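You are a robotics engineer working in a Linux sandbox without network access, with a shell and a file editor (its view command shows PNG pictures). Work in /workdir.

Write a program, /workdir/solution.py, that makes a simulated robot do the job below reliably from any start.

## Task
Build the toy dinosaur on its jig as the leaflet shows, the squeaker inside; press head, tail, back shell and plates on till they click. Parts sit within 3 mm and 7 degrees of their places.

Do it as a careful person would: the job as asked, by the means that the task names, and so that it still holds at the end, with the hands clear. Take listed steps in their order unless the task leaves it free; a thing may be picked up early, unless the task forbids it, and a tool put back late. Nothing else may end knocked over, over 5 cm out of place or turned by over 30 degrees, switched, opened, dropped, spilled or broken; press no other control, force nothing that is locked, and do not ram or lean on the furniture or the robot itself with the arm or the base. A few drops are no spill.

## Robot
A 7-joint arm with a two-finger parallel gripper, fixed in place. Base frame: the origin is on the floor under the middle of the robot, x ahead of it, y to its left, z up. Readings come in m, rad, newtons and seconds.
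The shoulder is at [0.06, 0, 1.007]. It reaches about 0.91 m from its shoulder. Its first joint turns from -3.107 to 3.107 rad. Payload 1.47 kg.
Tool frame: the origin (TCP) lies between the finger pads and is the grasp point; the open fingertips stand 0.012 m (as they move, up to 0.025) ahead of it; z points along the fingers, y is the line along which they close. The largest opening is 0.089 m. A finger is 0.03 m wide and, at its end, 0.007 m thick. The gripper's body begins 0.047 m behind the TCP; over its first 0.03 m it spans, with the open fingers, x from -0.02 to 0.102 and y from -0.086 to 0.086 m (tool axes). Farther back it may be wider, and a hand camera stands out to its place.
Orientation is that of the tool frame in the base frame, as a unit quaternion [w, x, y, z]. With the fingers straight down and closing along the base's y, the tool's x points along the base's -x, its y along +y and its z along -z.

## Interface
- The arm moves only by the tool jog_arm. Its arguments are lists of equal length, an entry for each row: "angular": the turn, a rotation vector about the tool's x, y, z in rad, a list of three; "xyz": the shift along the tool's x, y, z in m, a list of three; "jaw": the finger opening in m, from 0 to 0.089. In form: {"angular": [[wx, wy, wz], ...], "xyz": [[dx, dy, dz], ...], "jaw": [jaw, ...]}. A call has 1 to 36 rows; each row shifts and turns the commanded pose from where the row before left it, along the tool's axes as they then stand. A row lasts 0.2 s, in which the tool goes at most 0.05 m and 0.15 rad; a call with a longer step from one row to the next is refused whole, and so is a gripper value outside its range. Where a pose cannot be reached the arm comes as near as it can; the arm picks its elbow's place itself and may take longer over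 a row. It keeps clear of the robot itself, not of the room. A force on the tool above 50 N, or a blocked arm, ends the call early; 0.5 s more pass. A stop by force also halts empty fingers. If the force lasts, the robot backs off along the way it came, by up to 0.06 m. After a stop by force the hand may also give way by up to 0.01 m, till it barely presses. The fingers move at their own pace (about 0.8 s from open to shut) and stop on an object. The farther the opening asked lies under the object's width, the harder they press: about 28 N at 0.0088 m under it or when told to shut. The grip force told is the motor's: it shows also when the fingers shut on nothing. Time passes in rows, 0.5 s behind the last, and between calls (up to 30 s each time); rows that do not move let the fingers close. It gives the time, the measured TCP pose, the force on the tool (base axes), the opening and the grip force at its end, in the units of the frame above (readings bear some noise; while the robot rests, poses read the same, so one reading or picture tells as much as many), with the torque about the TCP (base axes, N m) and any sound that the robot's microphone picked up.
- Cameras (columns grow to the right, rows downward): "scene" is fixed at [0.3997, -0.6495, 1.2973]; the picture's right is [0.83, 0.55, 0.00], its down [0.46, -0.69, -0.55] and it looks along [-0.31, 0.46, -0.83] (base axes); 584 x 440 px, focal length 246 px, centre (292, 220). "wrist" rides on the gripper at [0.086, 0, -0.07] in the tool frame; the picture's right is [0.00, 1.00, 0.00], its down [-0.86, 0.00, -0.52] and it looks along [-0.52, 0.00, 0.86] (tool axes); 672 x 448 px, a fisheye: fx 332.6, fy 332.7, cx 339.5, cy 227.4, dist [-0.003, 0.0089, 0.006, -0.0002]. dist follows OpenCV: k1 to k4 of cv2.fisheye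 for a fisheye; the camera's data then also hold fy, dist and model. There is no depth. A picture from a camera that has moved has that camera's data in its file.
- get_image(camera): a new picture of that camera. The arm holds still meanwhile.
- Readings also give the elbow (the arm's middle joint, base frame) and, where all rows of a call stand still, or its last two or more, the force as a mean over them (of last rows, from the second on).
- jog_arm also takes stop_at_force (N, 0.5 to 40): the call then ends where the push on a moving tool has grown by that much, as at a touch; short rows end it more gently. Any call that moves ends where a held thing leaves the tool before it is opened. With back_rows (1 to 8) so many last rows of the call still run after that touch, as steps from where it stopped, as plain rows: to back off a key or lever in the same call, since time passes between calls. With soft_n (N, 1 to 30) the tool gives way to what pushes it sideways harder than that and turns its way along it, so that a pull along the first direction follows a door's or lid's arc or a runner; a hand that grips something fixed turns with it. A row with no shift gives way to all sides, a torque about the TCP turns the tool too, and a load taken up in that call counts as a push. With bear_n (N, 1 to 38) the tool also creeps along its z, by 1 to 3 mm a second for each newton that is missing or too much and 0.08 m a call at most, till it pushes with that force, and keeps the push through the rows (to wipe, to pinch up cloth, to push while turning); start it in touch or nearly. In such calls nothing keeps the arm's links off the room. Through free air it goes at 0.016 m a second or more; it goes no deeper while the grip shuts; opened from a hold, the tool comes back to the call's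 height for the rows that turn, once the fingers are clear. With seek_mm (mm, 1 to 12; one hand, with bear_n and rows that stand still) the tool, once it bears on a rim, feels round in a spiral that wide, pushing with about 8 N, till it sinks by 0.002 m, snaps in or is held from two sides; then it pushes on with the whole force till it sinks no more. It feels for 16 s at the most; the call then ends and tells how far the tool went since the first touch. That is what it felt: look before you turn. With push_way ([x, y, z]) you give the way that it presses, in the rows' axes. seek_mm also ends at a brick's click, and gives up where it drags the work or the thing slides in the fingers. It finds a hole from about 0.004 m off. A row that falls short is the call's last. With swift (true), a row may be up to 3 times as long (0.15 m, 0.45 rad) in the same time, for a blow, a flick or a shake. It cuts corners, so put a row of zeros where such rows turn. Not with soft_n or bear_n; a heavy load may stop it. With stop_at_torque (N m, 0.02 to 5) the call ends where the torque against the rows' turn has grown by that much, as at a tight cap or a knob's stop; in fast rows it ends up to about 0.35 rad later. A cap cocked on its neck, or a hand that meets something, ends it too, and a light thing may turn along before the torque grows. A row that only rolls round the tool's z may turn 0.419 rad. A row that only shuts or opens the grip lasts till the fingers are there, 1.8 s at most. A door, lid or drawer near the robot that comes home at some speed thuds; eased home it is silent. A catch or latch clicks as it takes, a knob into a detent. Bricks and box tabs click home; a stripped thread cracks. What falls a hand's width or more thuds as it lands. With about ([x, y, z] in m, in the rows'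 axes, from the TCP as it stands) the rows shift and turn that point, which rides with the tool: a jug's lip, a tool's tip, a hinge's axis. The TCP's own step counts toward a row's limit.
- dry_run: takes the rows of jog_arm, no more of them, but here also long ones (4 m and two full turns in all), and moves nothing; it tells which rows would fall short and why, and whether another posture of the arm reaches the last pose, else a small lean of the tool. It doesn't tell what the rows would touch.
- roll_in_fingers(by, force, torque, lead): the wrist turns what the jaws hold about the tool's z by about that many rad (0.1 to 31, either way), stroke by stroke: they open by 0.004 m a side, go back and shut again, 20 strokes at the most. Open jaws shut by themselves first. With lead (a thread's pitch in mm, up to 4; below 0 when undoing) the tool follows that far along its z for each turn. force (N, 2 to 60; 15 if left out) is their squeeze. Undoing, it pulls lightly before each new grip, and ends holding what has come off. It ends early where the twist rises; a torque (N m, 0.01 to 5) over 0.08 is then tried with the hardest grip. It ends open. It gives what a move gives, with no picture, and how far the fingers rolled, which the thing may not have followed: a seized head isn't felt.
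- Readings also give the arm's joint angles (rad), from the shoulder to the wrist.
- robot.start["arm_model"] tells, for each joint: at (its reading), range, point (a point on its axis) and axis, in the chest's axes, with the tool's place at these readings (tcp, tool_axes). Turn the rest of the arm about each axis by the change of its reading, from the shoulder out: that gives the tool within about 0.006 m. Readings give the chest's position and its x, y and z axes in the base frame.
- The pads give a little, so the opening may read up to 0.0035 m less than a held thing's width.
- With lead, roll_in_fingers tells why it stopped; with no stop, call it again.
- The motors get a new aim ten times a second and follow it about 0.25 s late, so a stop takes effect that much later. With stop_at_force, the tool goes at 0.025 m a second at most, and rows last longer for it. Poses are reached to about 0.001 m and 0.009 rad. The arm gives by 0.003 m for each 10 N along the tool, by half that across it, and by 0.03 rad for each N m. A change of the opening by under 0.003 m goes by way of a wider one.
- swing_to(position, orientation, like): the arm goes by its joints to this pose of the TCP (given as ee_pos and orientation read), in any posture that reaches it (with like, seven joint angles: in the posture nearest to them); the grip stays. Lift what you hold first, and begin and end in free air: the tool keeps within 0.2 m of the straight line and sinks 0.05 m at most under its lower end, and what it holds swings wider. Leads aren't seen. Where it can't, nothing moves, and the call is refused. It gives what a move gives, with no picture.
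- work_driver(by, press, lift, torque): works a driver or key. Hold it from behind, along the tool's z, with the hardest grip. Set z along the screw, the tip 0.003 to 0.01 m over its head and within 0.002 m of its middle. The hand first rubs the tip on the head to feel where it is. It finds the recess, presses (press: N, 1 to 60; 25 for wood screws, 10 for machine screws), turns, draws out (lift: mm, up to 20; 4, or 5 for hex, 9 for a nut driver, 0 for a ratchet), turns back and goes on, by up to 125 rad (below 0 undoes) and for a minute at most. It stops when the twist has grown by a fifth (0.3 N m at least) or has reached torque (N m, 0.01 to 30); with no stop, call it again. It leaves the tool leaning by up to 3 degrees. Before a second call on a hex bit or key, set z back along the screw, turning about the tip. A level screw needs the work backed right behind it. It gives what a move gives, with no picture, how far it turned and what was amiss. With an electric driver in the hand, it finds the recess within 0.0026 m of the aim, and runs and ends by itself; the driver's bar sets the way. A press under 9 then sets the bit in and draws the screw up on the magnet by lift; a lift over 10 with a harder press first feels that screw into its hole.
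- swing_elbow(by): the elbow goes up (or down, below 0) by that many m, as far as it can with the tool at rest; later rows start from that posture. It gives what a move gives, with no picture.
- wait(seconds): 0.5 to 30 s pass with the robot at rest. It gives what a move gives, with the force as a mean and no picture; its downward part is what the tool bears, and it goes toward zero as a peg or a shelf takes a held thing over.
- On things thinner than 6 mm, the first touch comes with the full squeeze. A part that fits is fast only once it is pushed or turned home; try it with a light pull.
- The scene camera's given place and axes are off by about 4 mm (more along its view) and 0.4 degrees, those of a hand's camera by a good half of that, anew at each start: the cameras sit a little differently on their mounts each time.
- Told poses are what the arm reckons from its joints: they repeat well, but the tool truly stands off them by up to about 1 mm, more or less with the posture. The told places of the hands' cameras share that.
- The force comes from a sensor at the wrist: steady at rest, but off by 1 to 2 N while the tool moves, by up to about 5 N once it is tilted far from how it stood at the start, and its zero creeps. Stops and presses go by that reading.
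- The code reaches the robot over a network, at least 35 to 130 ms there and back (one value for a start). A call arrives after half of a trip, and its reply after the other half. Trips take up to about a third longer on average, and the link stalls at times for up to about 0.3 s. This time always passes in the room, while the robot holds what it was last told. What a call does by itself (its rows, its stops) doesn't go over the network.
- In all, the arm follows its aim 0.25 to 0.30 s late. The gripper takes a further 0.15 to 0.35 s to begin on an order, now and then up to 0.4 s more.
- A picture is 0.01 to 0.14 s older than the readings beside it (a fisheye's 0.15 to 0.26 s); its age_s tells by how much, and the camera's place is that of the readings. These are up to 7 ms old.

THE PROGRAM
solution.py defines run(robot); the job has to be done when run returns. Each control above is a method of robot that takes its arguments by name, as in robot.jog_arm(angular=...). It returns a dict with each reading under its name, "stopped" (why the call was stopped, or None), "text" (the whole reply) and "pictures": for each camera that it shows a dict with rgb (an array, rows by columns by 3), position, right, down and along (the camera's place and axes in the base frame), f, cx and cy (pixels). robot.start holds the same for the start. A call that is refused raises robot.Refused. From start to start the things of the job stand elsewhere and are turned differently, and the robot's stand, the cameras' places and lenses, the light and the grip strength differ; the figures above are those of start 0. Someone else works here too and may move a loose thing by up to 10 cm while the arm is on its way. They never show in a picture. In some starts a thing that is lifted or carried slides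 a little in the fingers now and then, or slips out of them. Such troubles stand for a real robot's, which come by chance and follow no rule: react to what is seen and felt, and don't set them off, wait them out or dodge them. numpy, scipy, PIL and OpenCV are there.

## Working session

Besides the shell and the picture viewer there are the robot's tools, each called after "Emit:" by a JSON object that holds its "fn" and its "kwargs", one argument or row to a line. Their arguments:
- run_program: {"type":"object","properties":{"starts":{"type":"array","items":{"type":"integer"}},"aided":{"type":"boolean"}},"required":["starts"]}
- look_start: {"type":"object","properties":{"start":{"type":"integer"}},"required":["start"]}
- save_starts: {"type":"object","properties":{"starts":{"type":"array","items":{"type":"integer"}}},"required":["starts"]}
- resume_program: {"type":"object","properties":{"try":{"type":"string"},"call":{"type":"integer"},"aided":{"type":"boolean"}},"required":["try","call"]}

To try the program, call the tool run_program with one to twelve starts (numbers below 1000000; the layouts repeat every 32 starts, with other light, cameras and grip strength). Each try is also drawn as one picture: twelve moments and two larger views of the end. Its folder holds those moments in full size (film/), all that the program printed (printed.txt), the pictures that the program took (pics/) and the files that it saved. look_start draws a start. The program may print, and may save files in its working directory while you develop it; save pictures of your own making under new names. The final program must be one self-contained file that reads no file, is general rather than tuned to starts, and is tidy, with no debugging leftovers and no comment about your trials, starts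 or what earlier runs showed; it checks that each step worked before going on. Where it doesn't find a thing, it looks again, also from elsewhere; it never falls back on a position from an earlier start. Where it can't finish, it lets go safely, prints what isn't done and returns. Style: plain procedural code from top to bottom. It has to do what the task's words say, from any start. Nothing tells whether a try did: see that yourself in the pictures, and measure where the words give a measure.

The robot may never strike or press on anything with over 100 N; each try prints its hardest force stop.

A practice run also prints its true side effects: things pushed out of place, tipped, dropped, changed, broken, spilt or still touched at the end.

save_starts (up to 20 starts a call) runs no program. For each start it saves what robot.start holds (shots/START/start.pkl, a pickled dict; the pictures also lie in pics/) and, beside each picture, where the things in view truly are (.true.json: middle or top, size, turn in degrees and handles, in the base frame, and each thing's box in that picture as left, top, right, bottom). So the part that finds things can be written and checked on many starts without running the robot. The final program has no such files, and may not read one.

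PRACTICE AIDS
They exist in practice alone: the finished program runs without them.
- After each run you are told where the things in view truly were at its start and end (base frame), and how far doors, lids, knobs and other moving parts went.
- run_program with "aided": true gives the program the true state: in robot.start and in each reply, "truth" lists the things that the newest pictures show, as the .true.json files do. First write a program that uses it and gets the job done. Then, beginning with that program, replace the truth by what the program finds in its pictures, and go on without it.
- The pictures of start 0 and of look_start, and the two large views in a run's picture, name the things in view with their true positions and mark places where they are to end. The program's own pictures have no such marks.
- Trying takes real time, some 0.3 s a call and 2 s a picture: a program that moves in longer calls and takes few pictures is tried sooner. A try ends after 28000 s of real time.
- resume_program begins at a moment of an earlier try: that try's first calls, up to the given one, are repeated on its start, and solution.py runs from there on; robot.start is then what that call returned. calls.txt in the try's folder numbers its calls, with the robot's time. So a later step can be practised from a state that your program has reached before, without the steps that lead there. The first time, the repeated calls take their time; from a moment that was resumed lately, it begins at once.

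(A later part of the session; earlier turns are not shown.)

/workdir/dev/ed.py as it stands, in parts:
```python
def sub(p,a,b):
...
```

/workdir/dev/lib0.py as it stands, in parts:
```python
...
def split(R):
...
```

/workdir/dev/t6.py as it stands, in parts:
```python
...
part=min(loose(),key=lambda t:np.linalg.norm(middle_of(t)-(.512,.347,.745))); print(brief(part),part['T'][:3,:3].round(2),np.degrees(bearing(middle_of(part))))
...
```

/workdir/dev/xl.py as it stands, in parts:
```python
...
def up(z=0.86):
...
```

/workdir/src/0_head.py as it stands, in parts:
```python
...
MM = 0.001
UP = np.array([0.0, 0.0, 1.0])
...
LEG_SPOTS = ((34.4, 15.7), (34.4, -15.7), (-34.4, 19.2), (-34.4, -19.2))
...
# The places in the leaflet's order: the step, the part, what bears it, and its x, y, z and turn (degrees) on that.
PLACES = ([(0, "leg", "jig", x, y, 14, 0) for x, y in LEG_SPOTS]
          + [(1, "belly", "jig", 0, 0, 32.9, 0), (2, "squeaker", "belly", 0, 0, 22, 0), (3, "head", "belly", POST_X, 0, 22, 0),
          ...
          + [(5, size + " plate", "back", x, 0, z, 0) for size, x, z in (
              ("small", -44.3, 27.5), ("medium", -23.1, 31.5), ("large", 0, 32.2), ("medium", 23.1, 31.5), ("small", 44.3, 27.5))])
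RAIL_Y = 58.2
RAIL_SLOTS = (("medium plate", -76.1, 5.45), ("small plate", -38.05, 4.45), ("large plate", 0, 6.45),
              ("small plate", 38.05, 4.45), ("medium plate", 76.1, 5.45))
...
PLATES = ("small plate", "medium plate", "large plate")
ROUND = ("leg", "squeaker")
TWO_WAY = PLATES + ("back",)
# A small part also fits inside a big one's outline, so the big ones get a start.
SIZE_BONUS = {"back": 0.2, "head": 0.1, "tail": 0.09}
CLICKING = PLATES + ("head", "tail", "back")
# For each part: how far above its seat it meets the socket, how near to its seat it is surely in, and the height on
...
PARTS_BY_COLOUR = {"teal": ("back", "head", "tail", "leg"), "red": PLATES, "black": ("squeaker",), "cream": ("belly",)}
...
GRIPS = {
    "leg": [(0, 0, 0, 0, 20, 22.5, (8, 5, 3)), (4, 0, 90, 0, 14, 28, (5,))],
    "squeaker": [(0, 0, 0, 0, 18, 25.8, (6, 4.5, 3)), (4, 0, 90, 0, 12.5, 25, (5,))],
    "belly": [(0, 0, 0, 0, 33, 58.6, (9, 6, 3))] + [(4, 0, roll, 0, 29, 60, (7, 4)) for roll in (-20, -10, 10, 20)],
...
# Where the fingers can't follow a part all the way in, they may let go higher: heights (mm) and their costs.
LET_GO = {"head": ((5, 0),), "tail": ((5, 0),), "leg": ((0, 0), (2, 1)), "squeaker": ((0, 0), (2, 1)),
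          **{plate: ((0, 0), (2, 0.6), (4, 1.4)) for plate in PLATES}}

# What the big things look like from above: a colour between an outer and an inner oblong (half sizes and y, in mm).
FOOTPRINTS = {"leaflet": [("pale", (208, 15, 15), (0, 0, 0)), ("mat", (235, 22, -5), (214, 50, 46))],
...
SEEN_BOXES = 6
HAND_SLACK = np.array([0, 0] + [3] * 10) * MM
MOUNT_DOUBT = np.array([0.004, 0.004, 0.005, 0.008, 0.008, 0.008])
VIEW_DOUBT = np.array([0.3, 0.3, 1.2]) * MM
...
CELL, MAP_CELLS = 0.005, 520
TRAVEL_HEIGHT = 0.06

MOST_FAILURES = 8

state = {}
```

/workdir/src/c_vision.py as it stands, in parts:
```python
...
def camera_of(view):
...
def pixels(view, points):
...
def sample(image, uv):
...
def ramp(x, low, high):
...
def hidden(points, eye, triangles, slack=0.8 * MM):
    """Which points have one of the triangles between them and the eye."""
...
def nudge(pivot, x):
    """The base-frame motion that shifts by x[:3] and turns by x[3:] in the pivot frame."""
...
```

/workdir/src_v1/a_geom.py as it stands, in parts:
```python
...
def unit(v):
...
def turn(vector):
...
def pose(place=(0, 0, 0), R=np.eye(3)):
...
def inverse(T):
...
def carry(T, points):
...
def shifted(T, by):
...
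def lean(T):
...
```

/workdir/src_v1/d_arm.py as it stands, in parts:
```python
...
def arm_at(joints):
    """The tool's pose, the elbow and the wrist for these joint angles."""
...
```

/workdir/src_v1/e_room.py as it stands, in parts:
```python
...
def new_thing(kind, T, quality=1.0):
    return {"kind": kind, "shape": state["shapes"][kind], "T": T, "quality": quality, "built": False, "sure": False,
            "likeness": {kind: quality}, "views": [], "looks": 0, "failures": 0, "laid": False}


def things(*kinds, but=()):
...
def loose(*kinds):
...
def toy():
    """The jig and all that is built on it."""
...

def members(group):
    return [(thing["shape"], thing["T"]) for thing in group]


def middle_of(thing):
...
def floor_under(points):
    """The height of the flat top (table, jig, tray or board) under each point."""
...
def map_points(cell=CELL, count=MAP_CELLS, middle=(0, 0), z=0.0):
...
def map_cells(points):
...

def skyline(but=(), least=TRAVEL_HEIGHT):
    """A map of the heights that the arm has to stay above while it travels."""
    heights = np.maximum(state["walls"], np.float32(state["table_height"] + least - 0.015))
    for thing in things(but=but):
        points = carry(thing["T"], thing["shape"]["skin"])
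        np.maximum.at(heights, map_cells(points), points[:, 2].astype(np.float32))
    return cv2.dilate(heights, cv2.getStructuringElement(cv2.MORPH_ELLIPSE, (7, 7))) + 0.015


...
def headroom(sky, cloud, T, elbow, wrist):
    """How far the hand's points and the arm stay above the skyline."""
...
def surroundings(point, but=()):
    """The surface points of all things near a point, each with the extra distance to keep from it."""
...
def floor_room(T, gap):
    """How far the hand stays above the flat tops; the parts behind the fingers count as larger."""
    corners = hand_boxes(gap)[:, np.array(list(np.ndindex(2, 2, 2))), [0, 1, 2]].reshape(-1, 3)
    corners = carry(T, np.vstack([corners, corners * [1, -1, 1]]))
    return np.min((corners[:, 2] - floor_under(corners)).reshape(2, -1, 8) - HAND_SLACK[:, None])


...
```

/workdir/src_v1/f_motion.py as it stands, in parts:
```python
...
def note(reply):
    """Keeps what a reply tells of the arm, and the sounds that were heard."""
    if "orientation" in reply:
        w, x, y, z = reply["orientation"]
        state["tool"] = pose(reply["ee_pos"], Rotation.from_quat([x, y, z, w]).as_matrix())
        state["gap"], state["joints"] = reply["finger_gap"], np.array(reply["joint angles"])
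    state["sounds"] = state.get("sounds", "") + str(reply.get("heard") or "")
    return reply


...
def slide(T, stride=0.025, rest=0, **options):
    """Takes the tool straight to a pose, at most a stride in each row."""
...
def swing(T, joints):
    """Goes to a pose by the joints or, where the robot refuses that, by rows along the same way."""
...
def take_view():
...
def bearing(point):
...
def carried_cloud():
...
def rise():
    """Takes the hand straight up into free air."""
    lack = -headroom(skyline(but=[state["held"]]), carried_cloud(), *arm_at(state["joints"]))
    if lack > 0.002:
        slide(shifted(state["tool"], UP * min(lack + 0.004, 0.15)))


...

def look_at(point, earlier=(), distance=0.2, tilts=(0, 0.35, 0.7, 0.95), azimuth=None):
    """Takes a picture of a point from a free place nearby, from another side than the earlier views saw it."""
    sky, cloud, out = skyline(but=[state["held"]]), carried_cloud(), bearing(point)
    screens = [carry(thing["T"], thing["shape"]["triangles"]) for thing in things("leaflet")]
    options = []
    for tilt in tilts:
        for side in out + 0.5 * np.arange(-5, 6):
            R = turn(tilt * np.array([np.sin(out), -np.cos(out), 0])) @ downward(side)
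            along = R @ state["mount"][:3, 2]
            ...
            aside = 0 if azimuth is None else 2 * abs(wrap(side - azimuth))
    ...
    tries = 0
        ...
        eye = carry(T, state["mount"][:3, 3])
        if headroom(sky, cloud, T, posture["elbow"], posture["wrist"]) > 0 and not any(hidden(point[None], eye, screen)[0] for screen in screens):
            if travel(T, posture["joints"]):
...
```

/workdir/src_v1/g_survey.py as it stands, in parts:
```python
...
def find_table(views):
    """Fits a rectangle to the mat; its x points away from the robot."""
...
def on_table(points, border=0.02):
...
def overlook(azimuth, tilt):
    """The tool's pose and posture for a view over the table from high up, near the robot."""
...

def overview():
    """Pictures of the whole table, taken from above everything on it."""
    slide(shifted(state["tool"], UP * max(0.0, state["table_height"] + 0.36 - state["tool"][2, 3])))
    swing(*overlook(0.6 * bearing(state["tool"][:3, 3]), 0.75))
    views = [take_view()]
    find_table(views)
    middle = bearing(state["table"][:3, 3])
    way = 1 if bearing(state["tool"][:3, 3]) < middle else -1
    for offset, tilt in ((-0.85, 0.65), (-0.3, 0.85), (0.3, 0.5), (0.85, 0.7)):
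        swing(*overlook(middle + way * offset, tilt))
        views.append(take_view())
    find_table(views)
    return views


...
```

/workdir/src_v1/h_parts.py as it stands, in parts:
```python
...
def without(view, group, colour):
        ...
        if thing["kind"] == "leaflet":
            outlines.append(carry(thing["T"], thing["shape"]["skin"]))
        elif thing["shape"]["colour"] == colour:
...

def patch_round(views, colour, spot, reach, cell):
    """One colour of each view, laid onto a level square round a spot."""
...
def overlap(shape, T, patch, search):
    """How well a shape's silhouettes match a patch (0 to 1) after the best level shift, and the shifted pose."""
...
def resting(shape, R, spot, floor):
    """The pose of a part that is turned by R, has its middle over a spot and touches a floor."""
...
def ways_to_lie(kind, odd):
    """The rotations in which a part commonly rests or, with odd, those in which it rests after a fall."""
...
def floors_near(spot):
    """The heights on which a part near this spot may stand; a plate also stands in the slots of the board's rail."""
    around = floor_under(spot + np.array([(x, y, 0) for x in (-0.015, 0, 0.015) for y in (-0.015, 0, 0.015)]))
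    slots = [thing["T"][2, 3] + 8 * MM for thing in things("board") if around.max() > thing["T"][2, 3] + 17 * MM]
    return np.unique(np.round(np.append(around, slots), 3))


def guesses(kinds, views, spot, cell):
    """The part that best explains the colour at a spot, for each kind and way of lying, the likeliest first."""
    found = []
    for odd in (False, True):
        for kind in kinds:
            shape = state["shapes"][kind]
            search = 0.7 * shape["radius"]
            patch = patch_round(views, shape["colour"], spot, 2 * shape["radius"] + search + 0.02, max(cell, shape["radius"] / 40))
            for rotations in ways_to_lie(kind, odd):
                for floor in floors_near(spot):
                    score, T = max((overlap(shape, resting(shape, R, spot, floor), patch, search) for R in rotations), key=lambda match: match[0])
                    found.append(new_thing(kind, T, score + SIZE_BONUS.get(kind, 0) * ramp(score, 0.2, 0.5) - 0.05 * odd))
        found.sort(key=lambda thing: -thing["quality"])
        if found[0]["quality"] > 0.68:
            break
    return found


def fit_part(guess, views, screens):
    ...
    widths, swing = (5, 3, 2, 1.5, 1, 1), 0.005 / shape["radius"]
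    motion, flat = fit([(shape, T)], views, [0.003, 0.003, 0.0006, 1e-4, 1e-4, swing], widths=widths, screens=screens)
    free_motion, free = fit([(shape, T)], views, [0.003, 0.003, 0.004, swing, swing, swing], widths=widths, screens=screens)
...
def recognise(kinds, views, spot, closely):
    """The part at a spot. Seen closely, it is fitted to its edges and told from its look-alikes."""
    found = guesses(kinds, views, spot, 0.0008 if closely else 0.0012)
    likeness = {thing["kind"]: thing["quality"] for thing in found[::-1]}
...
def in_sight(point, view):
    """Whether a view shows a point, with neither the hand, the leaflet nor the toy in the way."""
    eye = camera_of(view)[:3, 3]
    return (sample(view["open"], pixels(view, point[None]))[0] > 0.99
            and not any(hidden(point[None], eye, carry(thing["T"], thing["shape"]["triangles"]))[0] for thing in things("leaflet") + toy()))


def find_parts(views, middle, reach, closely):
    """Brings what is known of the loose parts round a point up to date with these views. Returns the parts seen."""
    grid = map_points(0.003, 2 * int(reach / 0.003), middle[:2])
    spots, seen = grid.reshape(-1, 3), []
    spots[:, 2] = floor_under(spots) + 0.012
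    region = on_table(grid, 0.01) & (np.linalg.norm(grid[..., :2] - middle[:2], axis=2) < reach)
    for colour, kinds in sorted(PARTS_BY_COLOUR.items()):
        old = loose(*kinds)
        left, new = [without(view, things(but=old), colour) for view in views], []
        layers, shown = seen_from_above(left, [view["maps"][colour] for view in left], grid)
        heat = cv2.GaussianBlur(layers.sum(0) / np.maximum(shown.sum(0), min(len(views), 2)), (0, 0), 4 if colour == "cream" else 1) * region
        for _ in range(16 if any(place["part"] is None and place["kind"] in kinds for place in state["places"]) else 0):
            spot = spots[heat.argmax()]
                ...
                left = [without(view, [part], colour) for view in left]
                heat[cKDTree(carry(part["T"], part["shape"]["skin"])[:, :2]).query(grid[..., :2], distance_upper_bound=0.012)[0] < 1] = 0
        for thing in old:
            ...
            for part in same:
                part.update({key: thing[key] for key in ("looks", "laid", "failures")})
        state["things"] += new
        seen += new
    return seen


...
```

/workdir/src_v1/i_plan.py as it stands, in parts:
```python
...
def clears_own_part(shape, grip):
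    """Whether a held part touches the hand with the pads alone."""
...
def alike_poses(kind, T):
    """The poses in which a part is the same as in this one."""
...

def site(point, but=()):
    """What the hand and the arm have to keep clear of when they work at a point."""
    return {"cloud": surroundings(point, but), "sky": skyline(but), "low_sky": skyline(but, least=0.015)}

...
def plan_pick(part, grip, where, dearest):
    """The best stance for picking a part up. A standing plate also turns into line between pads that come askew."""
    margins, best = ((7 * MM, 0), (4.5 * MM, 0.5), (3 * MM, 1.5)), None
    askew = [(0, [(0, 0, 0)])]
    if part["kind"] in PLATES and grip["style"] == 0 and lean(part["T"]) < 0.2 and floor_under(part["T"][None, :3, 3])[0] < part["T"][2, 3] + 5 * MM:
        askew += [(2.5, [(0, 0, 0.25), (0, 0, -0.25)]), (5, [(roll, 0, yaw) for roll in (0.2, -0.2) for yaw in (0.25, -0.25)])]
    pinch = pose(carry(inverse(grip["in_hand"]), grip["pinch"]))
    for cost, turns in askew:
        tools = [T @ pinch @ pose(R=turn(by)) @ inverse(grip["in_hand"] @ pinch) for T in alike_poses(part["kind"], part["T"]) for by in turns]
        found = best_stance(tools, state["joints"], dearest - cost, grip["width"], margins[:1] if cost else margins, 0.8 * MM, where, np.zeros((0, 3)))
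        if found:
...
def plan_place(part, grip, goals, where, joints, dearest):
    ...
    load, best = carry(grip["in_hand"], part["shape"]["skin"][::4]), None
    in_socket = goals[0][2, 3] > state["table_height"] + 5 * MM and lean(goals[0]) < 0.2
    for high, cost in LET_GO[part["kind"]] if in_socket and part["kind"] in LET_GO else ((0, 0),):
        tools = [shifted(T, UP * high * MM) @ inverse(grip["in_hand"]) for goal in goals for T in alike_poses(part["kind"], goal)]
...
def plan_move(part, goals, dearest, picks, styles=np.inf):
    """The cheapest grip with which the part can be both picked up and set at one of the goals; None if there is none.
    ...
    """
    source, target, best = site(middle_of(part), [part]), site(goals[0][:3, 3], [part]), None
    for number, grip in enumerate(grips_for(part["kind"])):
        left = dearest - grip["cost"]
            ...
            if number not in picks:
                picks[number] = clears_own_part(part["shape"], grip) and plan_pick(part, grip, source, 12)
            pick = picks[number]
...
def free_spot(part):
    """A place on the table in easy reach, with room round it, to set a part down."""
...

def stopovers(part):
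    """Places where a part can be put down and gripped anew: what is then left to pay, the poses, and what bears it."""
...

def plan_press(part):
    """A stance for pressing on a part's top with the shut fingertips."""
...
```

```bash
cd /workdir && cat > dev/p4.py <<'EOF'
exec(open('/workdir/dev/ed.py').read())
# ---- constants
sub('0_head.py','''PLACES = ([(0, "leg", "jig", x, y, 14, 0) for x, y in LEG_SPOTS]''','''PLACES = ([(0, "leg", "jig", x, y, 14.4, 0) for x, y in LEG_SPOTS]''')
sub('0_head.py','''("small", -44.3, 27.5), ("medium", -23.1, 31.5), ("large", 0, 32.2), ("medium", 23.1, 31.5), ("small", 44.3, 27.5))])''',
 '''("small", -44.3, 28.7), ("medium", -23.1, 32), ("large", 0, 32.8), ("medium", 23.1, 32), ("small", 44.3, 28.7))])
COVERED_BY = {"leg": "belly", "belly": "back", "squeaker": "back"}''')
sub('0_head.py','''ROUND = ("leg", "squeaker")''','''ROUND = ("leg", "squeaker")
ON_POSTS = ("head", "tail")''')
sub('0_head.py','''CLICKING = PLATES + ("head", "tail", "back")''','''CLICKING = PLATES + ON_POSTS + ("back",)''')
sub('0_head.py','''(4, 0, 90, 0, 14, 28, (5,))],''','''(4, 0, 90, 0, 14, 28, (5,)), (4, 0, 180, 0, 8, 23.8, (6, 4))],''')
sub('0_head.py','''(4, 0, 90, 0, 12.5, 25, (5,))],''','''(4, 0, 90, 0, 12.5, 25, (5,)), (4, 0, 180, 0, 7, 25.8, (6, 4))],''')
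sub('0_head.py','''LET_GO = {"head": ((5, 0),), "tail": ((5, 0),), "leg"''','''LET_GO = {"head": ((4.5, 0),), "tail": ((4.5, 0),), "leg"''')
sub('0_head.py','''for plate in PLATES}}
''','''for plate in PLATES}}
LET_GO_ON_TABLE = ((0, 0), (5, 3), (12, 6))
''')
sub('0_head.py','''HAND_SLACK = np.array([0, 0] + [3] * 10) * MM''','''HAND_SLACK = np.array([0, 0] + [3] * 10) * MM
FLOOR_SLACK = np.array([-0.4, 0] + [3] * 10) * MM''')
sub('0_head.py','''MOST_FAILURES = 8''','''MOST_FAILURES, MOST_MOVES = 8, 70''')
# ---- room
sub('e_room.py','''"looks": 0, "failures": 0, "laid": False}''','''"looks": 0, "failures": 0, "stops": ()}''')
sub('e_room.py','''def members(group):''','''def built():
    return [thing for thing in things() if thing["built"]]


def skin_of(thing):
    return carry(thing["T"], thing["shape"]["skin"])


def on_toy(part):
    """Whether a loose part touches one that is built in, or lies over the jig's rings."""
    rings = carry(things("jig")[0]["T"], [(x * MM, y * MM, 20 * MM) for x, y in LEG_SPOTS])
    skin = cKDTree(skin_of(part))
    return skin.query(rings)[0].min() < 16 * MM or any(skin.query(skin_of(thing))[0].min() < 3 * MM for thing in built())


def members(group):''')
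sub('e_room.py','''def skyline(but=(), least=TRAVEL_HEIGHT):
    """A map of the heights that the arm has to stay above while it travels."""
    heights = np.maximum(state["walls"], np.float32(state["table_height"] + least - 0.015))
    for thing in things(but=but):
        points = carry(thing["T"], thing["shape"]["skin"])
        np.maximum.at(heights, map_cells(points), points[:, 2].astype(np.float32))
''','''def height_map(group):
    heights = np.zeros((MAP_CELLS, MAP_CELLS), np.float32)
    for points in map(skin_of, group):
        np.maximum.at(heights, map_cells(points), points[:, 2].astype(np.float32))
    return heights


def skyline(but=(), least=TRAVEL_HEIGHT):
    """A map of the heights that the arm has to stay above while it travels."""
    heights = np.maximum(state["walls"], height_map(things(but=but))).clip(state["table_height"] + least - 0.015)
''')
sub('e_room.py','''            points = carry(thing["T"], thing["shape"]["skin"])
            clouds''','''            points = skin_of(thing)
            clouds''')
sub('e_room.py','''.reshape(2, -1, 8) - HAND_SLACK[:, None])''','''.reshape(2, -1, 8) - FLOOR_SLACK[:, None])''')
# ---- motion
sub('f_motion.py','''and the sounds that were heard."""''','''and counts the catches that snap shut or pop open."""''')
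sub('f_motion.py','''    state["sounds"] = state.get("sounds", "") + str(reply.get("heard") or "")
''','''    heard = str(reply.get("heard"))
    state["clicks"] = state.get("clicks", 0) + heard.count("snap") - heard.count("pop")
''')
sub('f_motion.py','''    """Takes the hand straight up into free air."""
    lack = -headroom(skyline(but=[state["held"]]), carried_cloud(), *arm_at(state["joints"]))
    if lack > 0.002:
        slide(shifted(state["tool"], UP * min(lack + 0.004, 0.15)))
''','''    """Takes the hand straight up into free air and, if it is close to a wall, away from that."""
    sky, cloud, (T, elbow, wrist) = skyline(but=[state["held"]]), carried_cloud(), arm_at(state["joints"])
    inward = unit((state["table"][:3, 3] - T[:3, 3]) * [1, 1, 0])
    for away in np.outer((0, 0.01, 0.02, 0.04, 0.07), inward):
        lack = -headroom(sky, cloud, shifted(T, away), elbow + away, wrist + away)
        if lack < 0.5:
            break
    if 0.002 < lack < 0.5:
        slide(shifted(state["tool"], UP * min(lack + 0.004, 0.15)))
    if away.any():
        slide(shifted(state["tool"], away))
''')
sub('f_motion.py','''    screens = [carry(thing["T"], thing["shape"]["triangles"]) for thing in things("leaflet")]
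''','''    screens = things("leaflet") + [thing for thing in built() if skin_of(thing)[:, 2].min() > point[2] + 0.005 and beside_toy]
''')
sub('f_motion.py','''def look_at(point, earlier=(), distance=0.2, tilts=(0, 0.35, 0.7, 0.95), azimuth=None):''','''def screened(point, eye, group):
    return any(hidden(point[None], eye, carry(thing["T"], thing["shape"]["triangles"]))[0] for thing in group)


def look_at(point, earlier=(), distance=0.2, tilts=(0, 0.35, 0.7, 0.95), azimuth=None):''')
sub('f_motion.py','''    screens = things("leaflet") + [thing for thing in built() if skin_of(thing)[:, 2].min() > point[2] + 0.005 and beside_toy]
''','''    screens = things("leaflet") + (built() if height_map(built())[map_cells(point[None])][0] == 0 else [])
''')
sub('f_motion.py''' if False else 'f_motion.py',''' > 0 and not any(hidden(point[None], eye, screen)[0] for screen in screens):''',''' > 0 and not screened(point, eye, screens):''')
# ---- survey
sub('g_survey.py','''def overview():
    """Pictures of the whole table, taken from above everything on it."""
    slide(shifted(state["tool"], UP * max(0.0, state["table_height"] + 0.36 - state["tool"][2, 3])))
    swing(*overlook(0.6 * bearing(state["tool"][:3, 3]), 0.75))
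    views = [take_view()]
    find_table(views)
    middle = bearing(state["table"][:3, 3])
    way = 1 if bearing(state["tool"][:3, 3]) < middle else -1
    for offset, tilt in ((-0.85, 0.65), (-0.3, 0.85), (0.3, 0.5), (0.85, 0.7)):
        swing(*overlook(middle + way * offset, tilt))
        views.append(take_view())
    find_table(views)
    return views
''','''def overview(move):
    """Pictures of the whole table, taken from above everything on it."""
    middle, views = bearing(state["table"][:3, 3]), []
    way = 1 if bearing(state["tool"][:3, 3]) < middle else -1
    for offset, tilt in ((-0.85, 0.65), (-0.3, 0.85), (0.3, 0.5), (0.85, 0.7)):
        move(*overlook(middle + way * offset, tilt))
        views.append(take_view())
    return views


def first_look():
    """Finds the table from high up, before anything is known of what stands on it. Returns the pictures."""
    slide(shifted(state["tool"], UP * max(0.0, state["table_height"] + 0.36 - state["tool"][2, 3])))
    for share in (0.6, 0, -1):
        swing(*overlook(share * state["first_bearing"], 0.75))
        views = [take_view()]
        if find_table(views):
            views += overview(swing)
            find_table(views)
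            return views
    return []
''')
# ---- parts
sub('h_parts.py','''            outlines.append(carry(thing["T"], thing["shape"]["skin"]))''','''            outlines.append(skin_of(thing))''')
sub('h_parts.py','''    """The heights on which a part near this spot may stand; a plate also stands in the slots of the board's rail."""
    around = floor_under(spot + np.array([(x, y, 0) for x in (-0.015, 0, 0.015) for y in (-0.015, 0, 0.015)]))
    slots = [thing["T"][2, 3] + 8 * MM for thing in things("board") if around.max() > thing["T"][2, 3] + 17 * MM]
    return np.unique(np.round(np.append(around, slots), 3))
''','''    """The heights on which a part near this spot may stand: flat tops, the slots of the board's rail, and the toy."""
    near = spot + np.array([(x, y, 0) for x in (-0.015, 0, 0.015) for y in (-0.015, 0, 0.015)])
    flats, tops = floor_under(near), height_map(built())[map_cells(near)]
    slots = [thing["T"][2, 3] + 8 * MM for thing in things("board") if flats.max() > thing["T"][2, 3] + 17 * MM]
    return np.unique(np.round(np.concatenate([flats, slots, np.round(tops[tops > 0] / 0.008) * 0.008]), 3))


def polish(shape, T, patch):
    """Turns and lifts a guessed part step by step for as long as its silhouettes match better."""
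    best = overlap(shape, T, patch, 0)
    for size in (0.35, 0.15):
        for _ in range(5):
            pivot = pose(carry(best[1], shape["middle"]))
            steps = [sign * size * x for x in np.diag([0, 0, 0.02, 1, 1, 1])[2:] for sign in (1, -1)]
            better = max((overlap(shape, nudge(pivot, x) @ best[1], patch, 0.008) for x in steps), key=lambda match: match[0])
            if better[0] < best[0] + 0.005:
                break
            best = better
    return best
''')
sub('h_parts.py','''def guesses(kinds, views, spot, cell):
    """The part that best explains the colour at a spot, for each kind and way of lying, the likeliest first."""
    found = []
    for odd in (False, True):
        for kind in kinds:
            shape = state["shapes"][kind]
            search = 0.7 * shape["radius"]
            patch = patch_round(views, shape["colour"], spot, 2 * shape["radius"] + search + 0.02, max(cell, shape["radius"] / 40))
            for rotations in ways_to_lie(kind, odd):
                for floor in floors_near(spot):
                    score, T = max((overlap(shape, resting(shape, R, spot, floor), patch, search) for R in rotations), key=lambda match: match[0])
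                    found.append(new_thing(kind, T, score + SIZE_BONUS.get(kind, 0) * ramp(score, 0.2, 0.5) - 0.05 * odd))
        found.sort(key=lambda thing: -thing["quality"])
        if found[0]["quality"] > 0.68:
            break
    return found
''','''def guesses(kinds, views, spot, closely):
    """The part that best explains the colour at a spot, for each kind and way of lying, the likeliest first."""
    def add(kind, score, T, oddness):
        found.append(new_thing(kind, T, score + SIZE_BONUS.get(kind, 0) * ramp(score, 0.2, 0.5) - 0.05 * oddness))
        found.sort(key=lambda thing: -thing["quality"])

    found, patches, floors = [], {}, floors_near(spot)
    for odd in (False, True):
        for kind in kinds if not found or found[0]["quality"] < 0.68 else ():
            shape = state["shapes"][kind]
            cell, search = max(0.0008 if closely else 0.0012, shape["radius"] / 40), 0.7 * shape["radius"]
            patches[kind] = patch = patch_round(views, shape["colour"], spot, 2 * shape["radius"] + search + 0.03, cell)
            for rotations in ways_to_lie(kind, odd):
                for floor in floors:
                    matches = [overlap(shape, resting(shape, R, spot, floor), patch, search) for R in rotations]
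                    add(kind, *max(matches, key=lambda match: match[0]), odd)
    if closely and found[0]["quality"] > 0.3 and (found[0]["quality"] < 0.68 + SIZE_BONUS.get(found[0]["kind"], 0) or len(floors) > 1):
        for guess in found[:4]:
            add(guess["kind"], *polish(guess["shape"], guess["T"], patches[guess["kind"]]), 1)
    return found
''')
sub('h_parts.py','''[0.003, 0.003, 0.0006, 1e-4, 1e-4, swing]''','''[0.003, 0.003, 0.0002, 1e-4, 1e-4, swing]''')
sub('h_parts.py','''guesses(kinds, views, spot, 0.0008 if closely else 0.0012)''','''guesses(kinds, views, spot, closely)''')
sub('h_parts.py','''    eye = camera_of(view)[:3, 3]
    return (sample(view["open"], pixels(view, point[None]))[0] > 0.99
            and not any(hidden(point[None], eye, carry(thing["T"], thing["shape"]["triangles"]))[0] for thing in things("leaflet") + toy()))
''','''    return (sample(view["open"], pixels(view, point[None]))[0] > 0.99
            and not screened(point, camera_of(view)[:3, 3], things("leaflet") + toy()))


def wanted(kinds):
    """How many places for these kinds of part are still empty."""
    return sum(place["part"] is None and place["kind"] in kinds for place in state["places"])
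''')
sub('h_parts.py','''    grid = map_points(0.003, 2 * int(reach / 0.003), middle[:2])
    spots, seen = grid.reshape(-1, 3), []
    spots[:, 2] = floor_under(spots) + 0.012
    region = on_table(grid, 0.01) & (np.linalg.norm(grid[..., :2] - middle[:2], axis=2) < reach)
    for colour, kinds in sorted(PARTS_BY_COLOUR.items()):
        old = loose(*kinds)
''','''    grid = np.vstack([map_points(0.003, 2 * int(reach / 0.003), middle[:2])] * 2)
    spots, seen = grid.reshape(-1, 3), []
    low, high = np.split(spots, 2)
    low[:, 2], high[:, 2] = floor_under(low) + 0.012, cv2.dilate(height_map(built()), np.ones((3, 3)))[map_cells(high)] + 0.01
    region = on_table(grid, 0.01) & (np.linalg.norm(grid[..., :2] - middle[:2], axis=2) < reach) & (grid[..., 2] > state["table_height"])
    for colour, kinds in sorted(PARTS_BY_COLOUR.items()):
        old, kinds = loose(*kinds), [kind for kind in kinds if wanted([kind])]
''')
sub('h_parts.py','''range(16 if any(place["part"] is None and place["kind"] in kinds for place in state["places"]) else 0):''','''range(16 if kinds else 0):''')
sub('h_parts.py','''cKDTree(carry(part["T"], part["shape"]["skin"])[:, :2])''','''cKDTree(skin_of(part)[:, :2])''')
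sub('h_parts.py','''("looks", "laid", "failures")})
        state["things"] += new
        seen += new
    return seen
''','''("looks", "stops", "failures")})
        state["things"] += new
        if sum(thing["sure"] for thing in loose(*PARTS_BY_COLOUR[colour])) >= wanted(kinds) and closely:
            state["things"] = things(but=[part for part in new if not part["sure"] and part["quality"] < 0.55])
        seen += [part for part in new if any(part is thing for thing in things())]
    return seen
''')
# ---- planner
sub('i_plan.py','''def site(point, but=()):
    """What the hand and the arm have to keep clear of when they work at a point."""
    return {"cloud": surroundings(point, but), "sky": skyline(but), "low_sky": skyline(but, least=0.015)}''',
'''def site(point, part, held):
    """What the hand and the arm have to keep clear of when they work on a part at a point."""
    return {"cloud": surroundings(point, [part]), "sky": skyline([part] * held), "low_sky": skyline([part], least=0.015)}''')
sub('i_plan.py','''    """The best stance for picking a part up. A standing plate also turns into line between pads that come askew."""''',
 '''    """The best stance for picking a part up. A plate that is free to turn also comes into line between pads that are askew."""''')
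sub('i_plan.py','''    if part["kind"] in PLATES and grip["style"] == 0 and lean(part["T"]) < 0.2 and floor_under(part["T"][None, :3, 3])[0] < part["T"][2, 3] + 5 * MM:
        askew += [(2.5, [(0, 0, 0.25), (0, 0, -0.25)]), (5, [(roll, 0, yaw) for roll in (0.2, -0.2) for yaw in (0.25, -0.25)])]
    pinch = pose(carry(inverse(grip["in_hand"]), grip["pinch"]))
    for cost, turns in askew:
        tools = [T @ pinch @ pose(R=turn(by)) @ inverse(grip["in_hand"] @ pinch) for T in alike_poses(part["kind"], part["T"]) for by in turns]
''','''    if part["kind"] in PLATES and floor_under(part["T"][None, :3, 3])[0] < part["T"][2, 3] + 5 * MM:
        if lean(part["T"]) < 0.2 and grip["style"] == 0:
            askew += [(2.5, [(0, 0, 0.25), (0, 0, -0.25)]), (5, [(roll, 0, yaw) for roll in (0.2, -0.2) for yaw in (0.25, -0.25)])]
        elif lean(part["T"]) > 1:
            askew += [(cost, [part["T"][2, :3] * yaw * sign for sign in (1, -1)]) for cost, yaw in ((3, 0.2), (7, 0.4))]
    pinch = pose(carry(inverse(grip["in_hand"]), grip["pinch"]))
    for cost, turns in askew:
        tools = [part["T"] @ pinch @ pose(R=turn(by)) @ inverse(part["T"] @ pinch) @ T @ inverse(grip["in_hand"])
                 for T in alike_poses(part["kind"], part["T"]) for by in turns]
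''')
sub('i_plan.py','''    for high, cost in LET_GO[part["kind"]] if in_socket and part["kind"] in LET_GO else ((0, 0),):''','''    for high, cost in LET_GO.get(part["kind"], ((0, 0),)) if in_socket else LET_GO_ON_TABLE:''')
sub('i_plan.py','''    in_socket = goals[0][2, 3] > state["table_height"] + 5 * MM and lean(goals[0]) < 0.2
''','''    in_socket = carry(goals[0], part["shape"]["skin"])[:, 2].min() > state["table_height"] + 5 * MM
''')
sub('i_plan.py','''site(middle_of(part), [part]), site(goals[0][:3, 3], [part]), None''','''site(middle_of(part), part, False), site(goals[0][:3, 3], part, True), None''')
sub('i_plan.py','''site(middle_of(part), [part])
    for tilt''','''site(middle_of(part), part, False)
    for tilt''')
sub('i_plan.py','''                picks[number] = clears_own_part(part["shape"], grip) and plan_pick(part, grip, source, 12)''',
'''                picks[number] = clears_own_part(part["shape"], grip) and plan_pick(part, grip, source, 14)''')
s=open('/workdir/src/i_plan.py').read()
a=s.index('def stopovers'); b=s.index('def plan_press')
s=s[:a]+'''def set_down(part, R, spot):
    """The poses in which a part that is turned by R rests on a spot, facing all ways."""
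    return [resting(part["shape"], turn(UP * yaw) @ R, spot, spot[2]) for yaw in np.radians(np.arange(0, 360, 30))]


def stopovers(part):
    """Ways to put a part down so as to grip it anew: a name, what is then left to pay, the poses, and what bears it."""
    kind, shape, spot = part["kind"], part["shape"], free_spot(part)
    found = []
    for board in things("board") if kind in PLATES else ():
        for slot in (board["T"] @ pose(np.array([x, RAIL_Y, 8]) * MM) for fits, x, _ in RAIL_SLOTS if fits == kind):
            if not any(np.linalg.norm((middle_of(other) - slot[:3, 3])[:2]) < 0.015 for other in things(*PLATES)):
                found.append(("slot", 4 + 100 * max(0, np.linalg.norm((slot[:3, 3] - state["shoulder"])[:2]) - 0.69), [slot], [board]))
    found.append(("upright", 14 if kind in PLATES else 3.5, set_down(part, np.eye(3), spot)[:1 if kind in ROUND else 12], []))
    lying = [("lying", 7 if kind in ROUND else 12, turn([0, -np.pi / 2, 0]) @ turn(UP * np.pi / 2))] if kind in ROUND + PLATES else []
    for name, left, R in lying + ([("edge", 6, turn([0, np.radians(-76.5), 0]))] if kind in PLATES else []):
        found.append((name, left, [resting(shape, turn(UP * (bearing(spot) + aside)) @ R, spot, spot[2]) for aside in (0, -0.6, 0.6)], []))
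    return found + [("as it is", 16, set_down(part, part["T"][:3, :3], spot), [])]


def plan_step(part, goals):
    """The next move for a part: straight to a goal or to a stopover, where that is too hard or the part lies on the toy."""
    picks = {}
    best = None if on_toy(part) else plan_move(part, goals, 16, picks, styles=3)
    for name, left, poses, bearers in stopovers(part) if not best or best["cost"] > 4.5 else ():
        left += 8 * part["stops"].count(name)
        move = plan_move(part, poses, (best["cost"] if best else 45) - left, picks)
        if move:
            best = dict(move, cost=move["cost"] + left, bearers=bearers, stop=name)
    return best


'''+s[b:]
open('/workdir/src/i_plan.py','w').write(s)
EOF
cat dev/ed.py; python3 dev/p4.py
```

```text
def sub(p,a,b):
    p='/workdir/'+(p if '/' in p else 'src/'+p); s=open(p).read(); assert s.count(a)==1,(p,a,s.count(a)); open(p,'w').write(s.replace(a,b))
```

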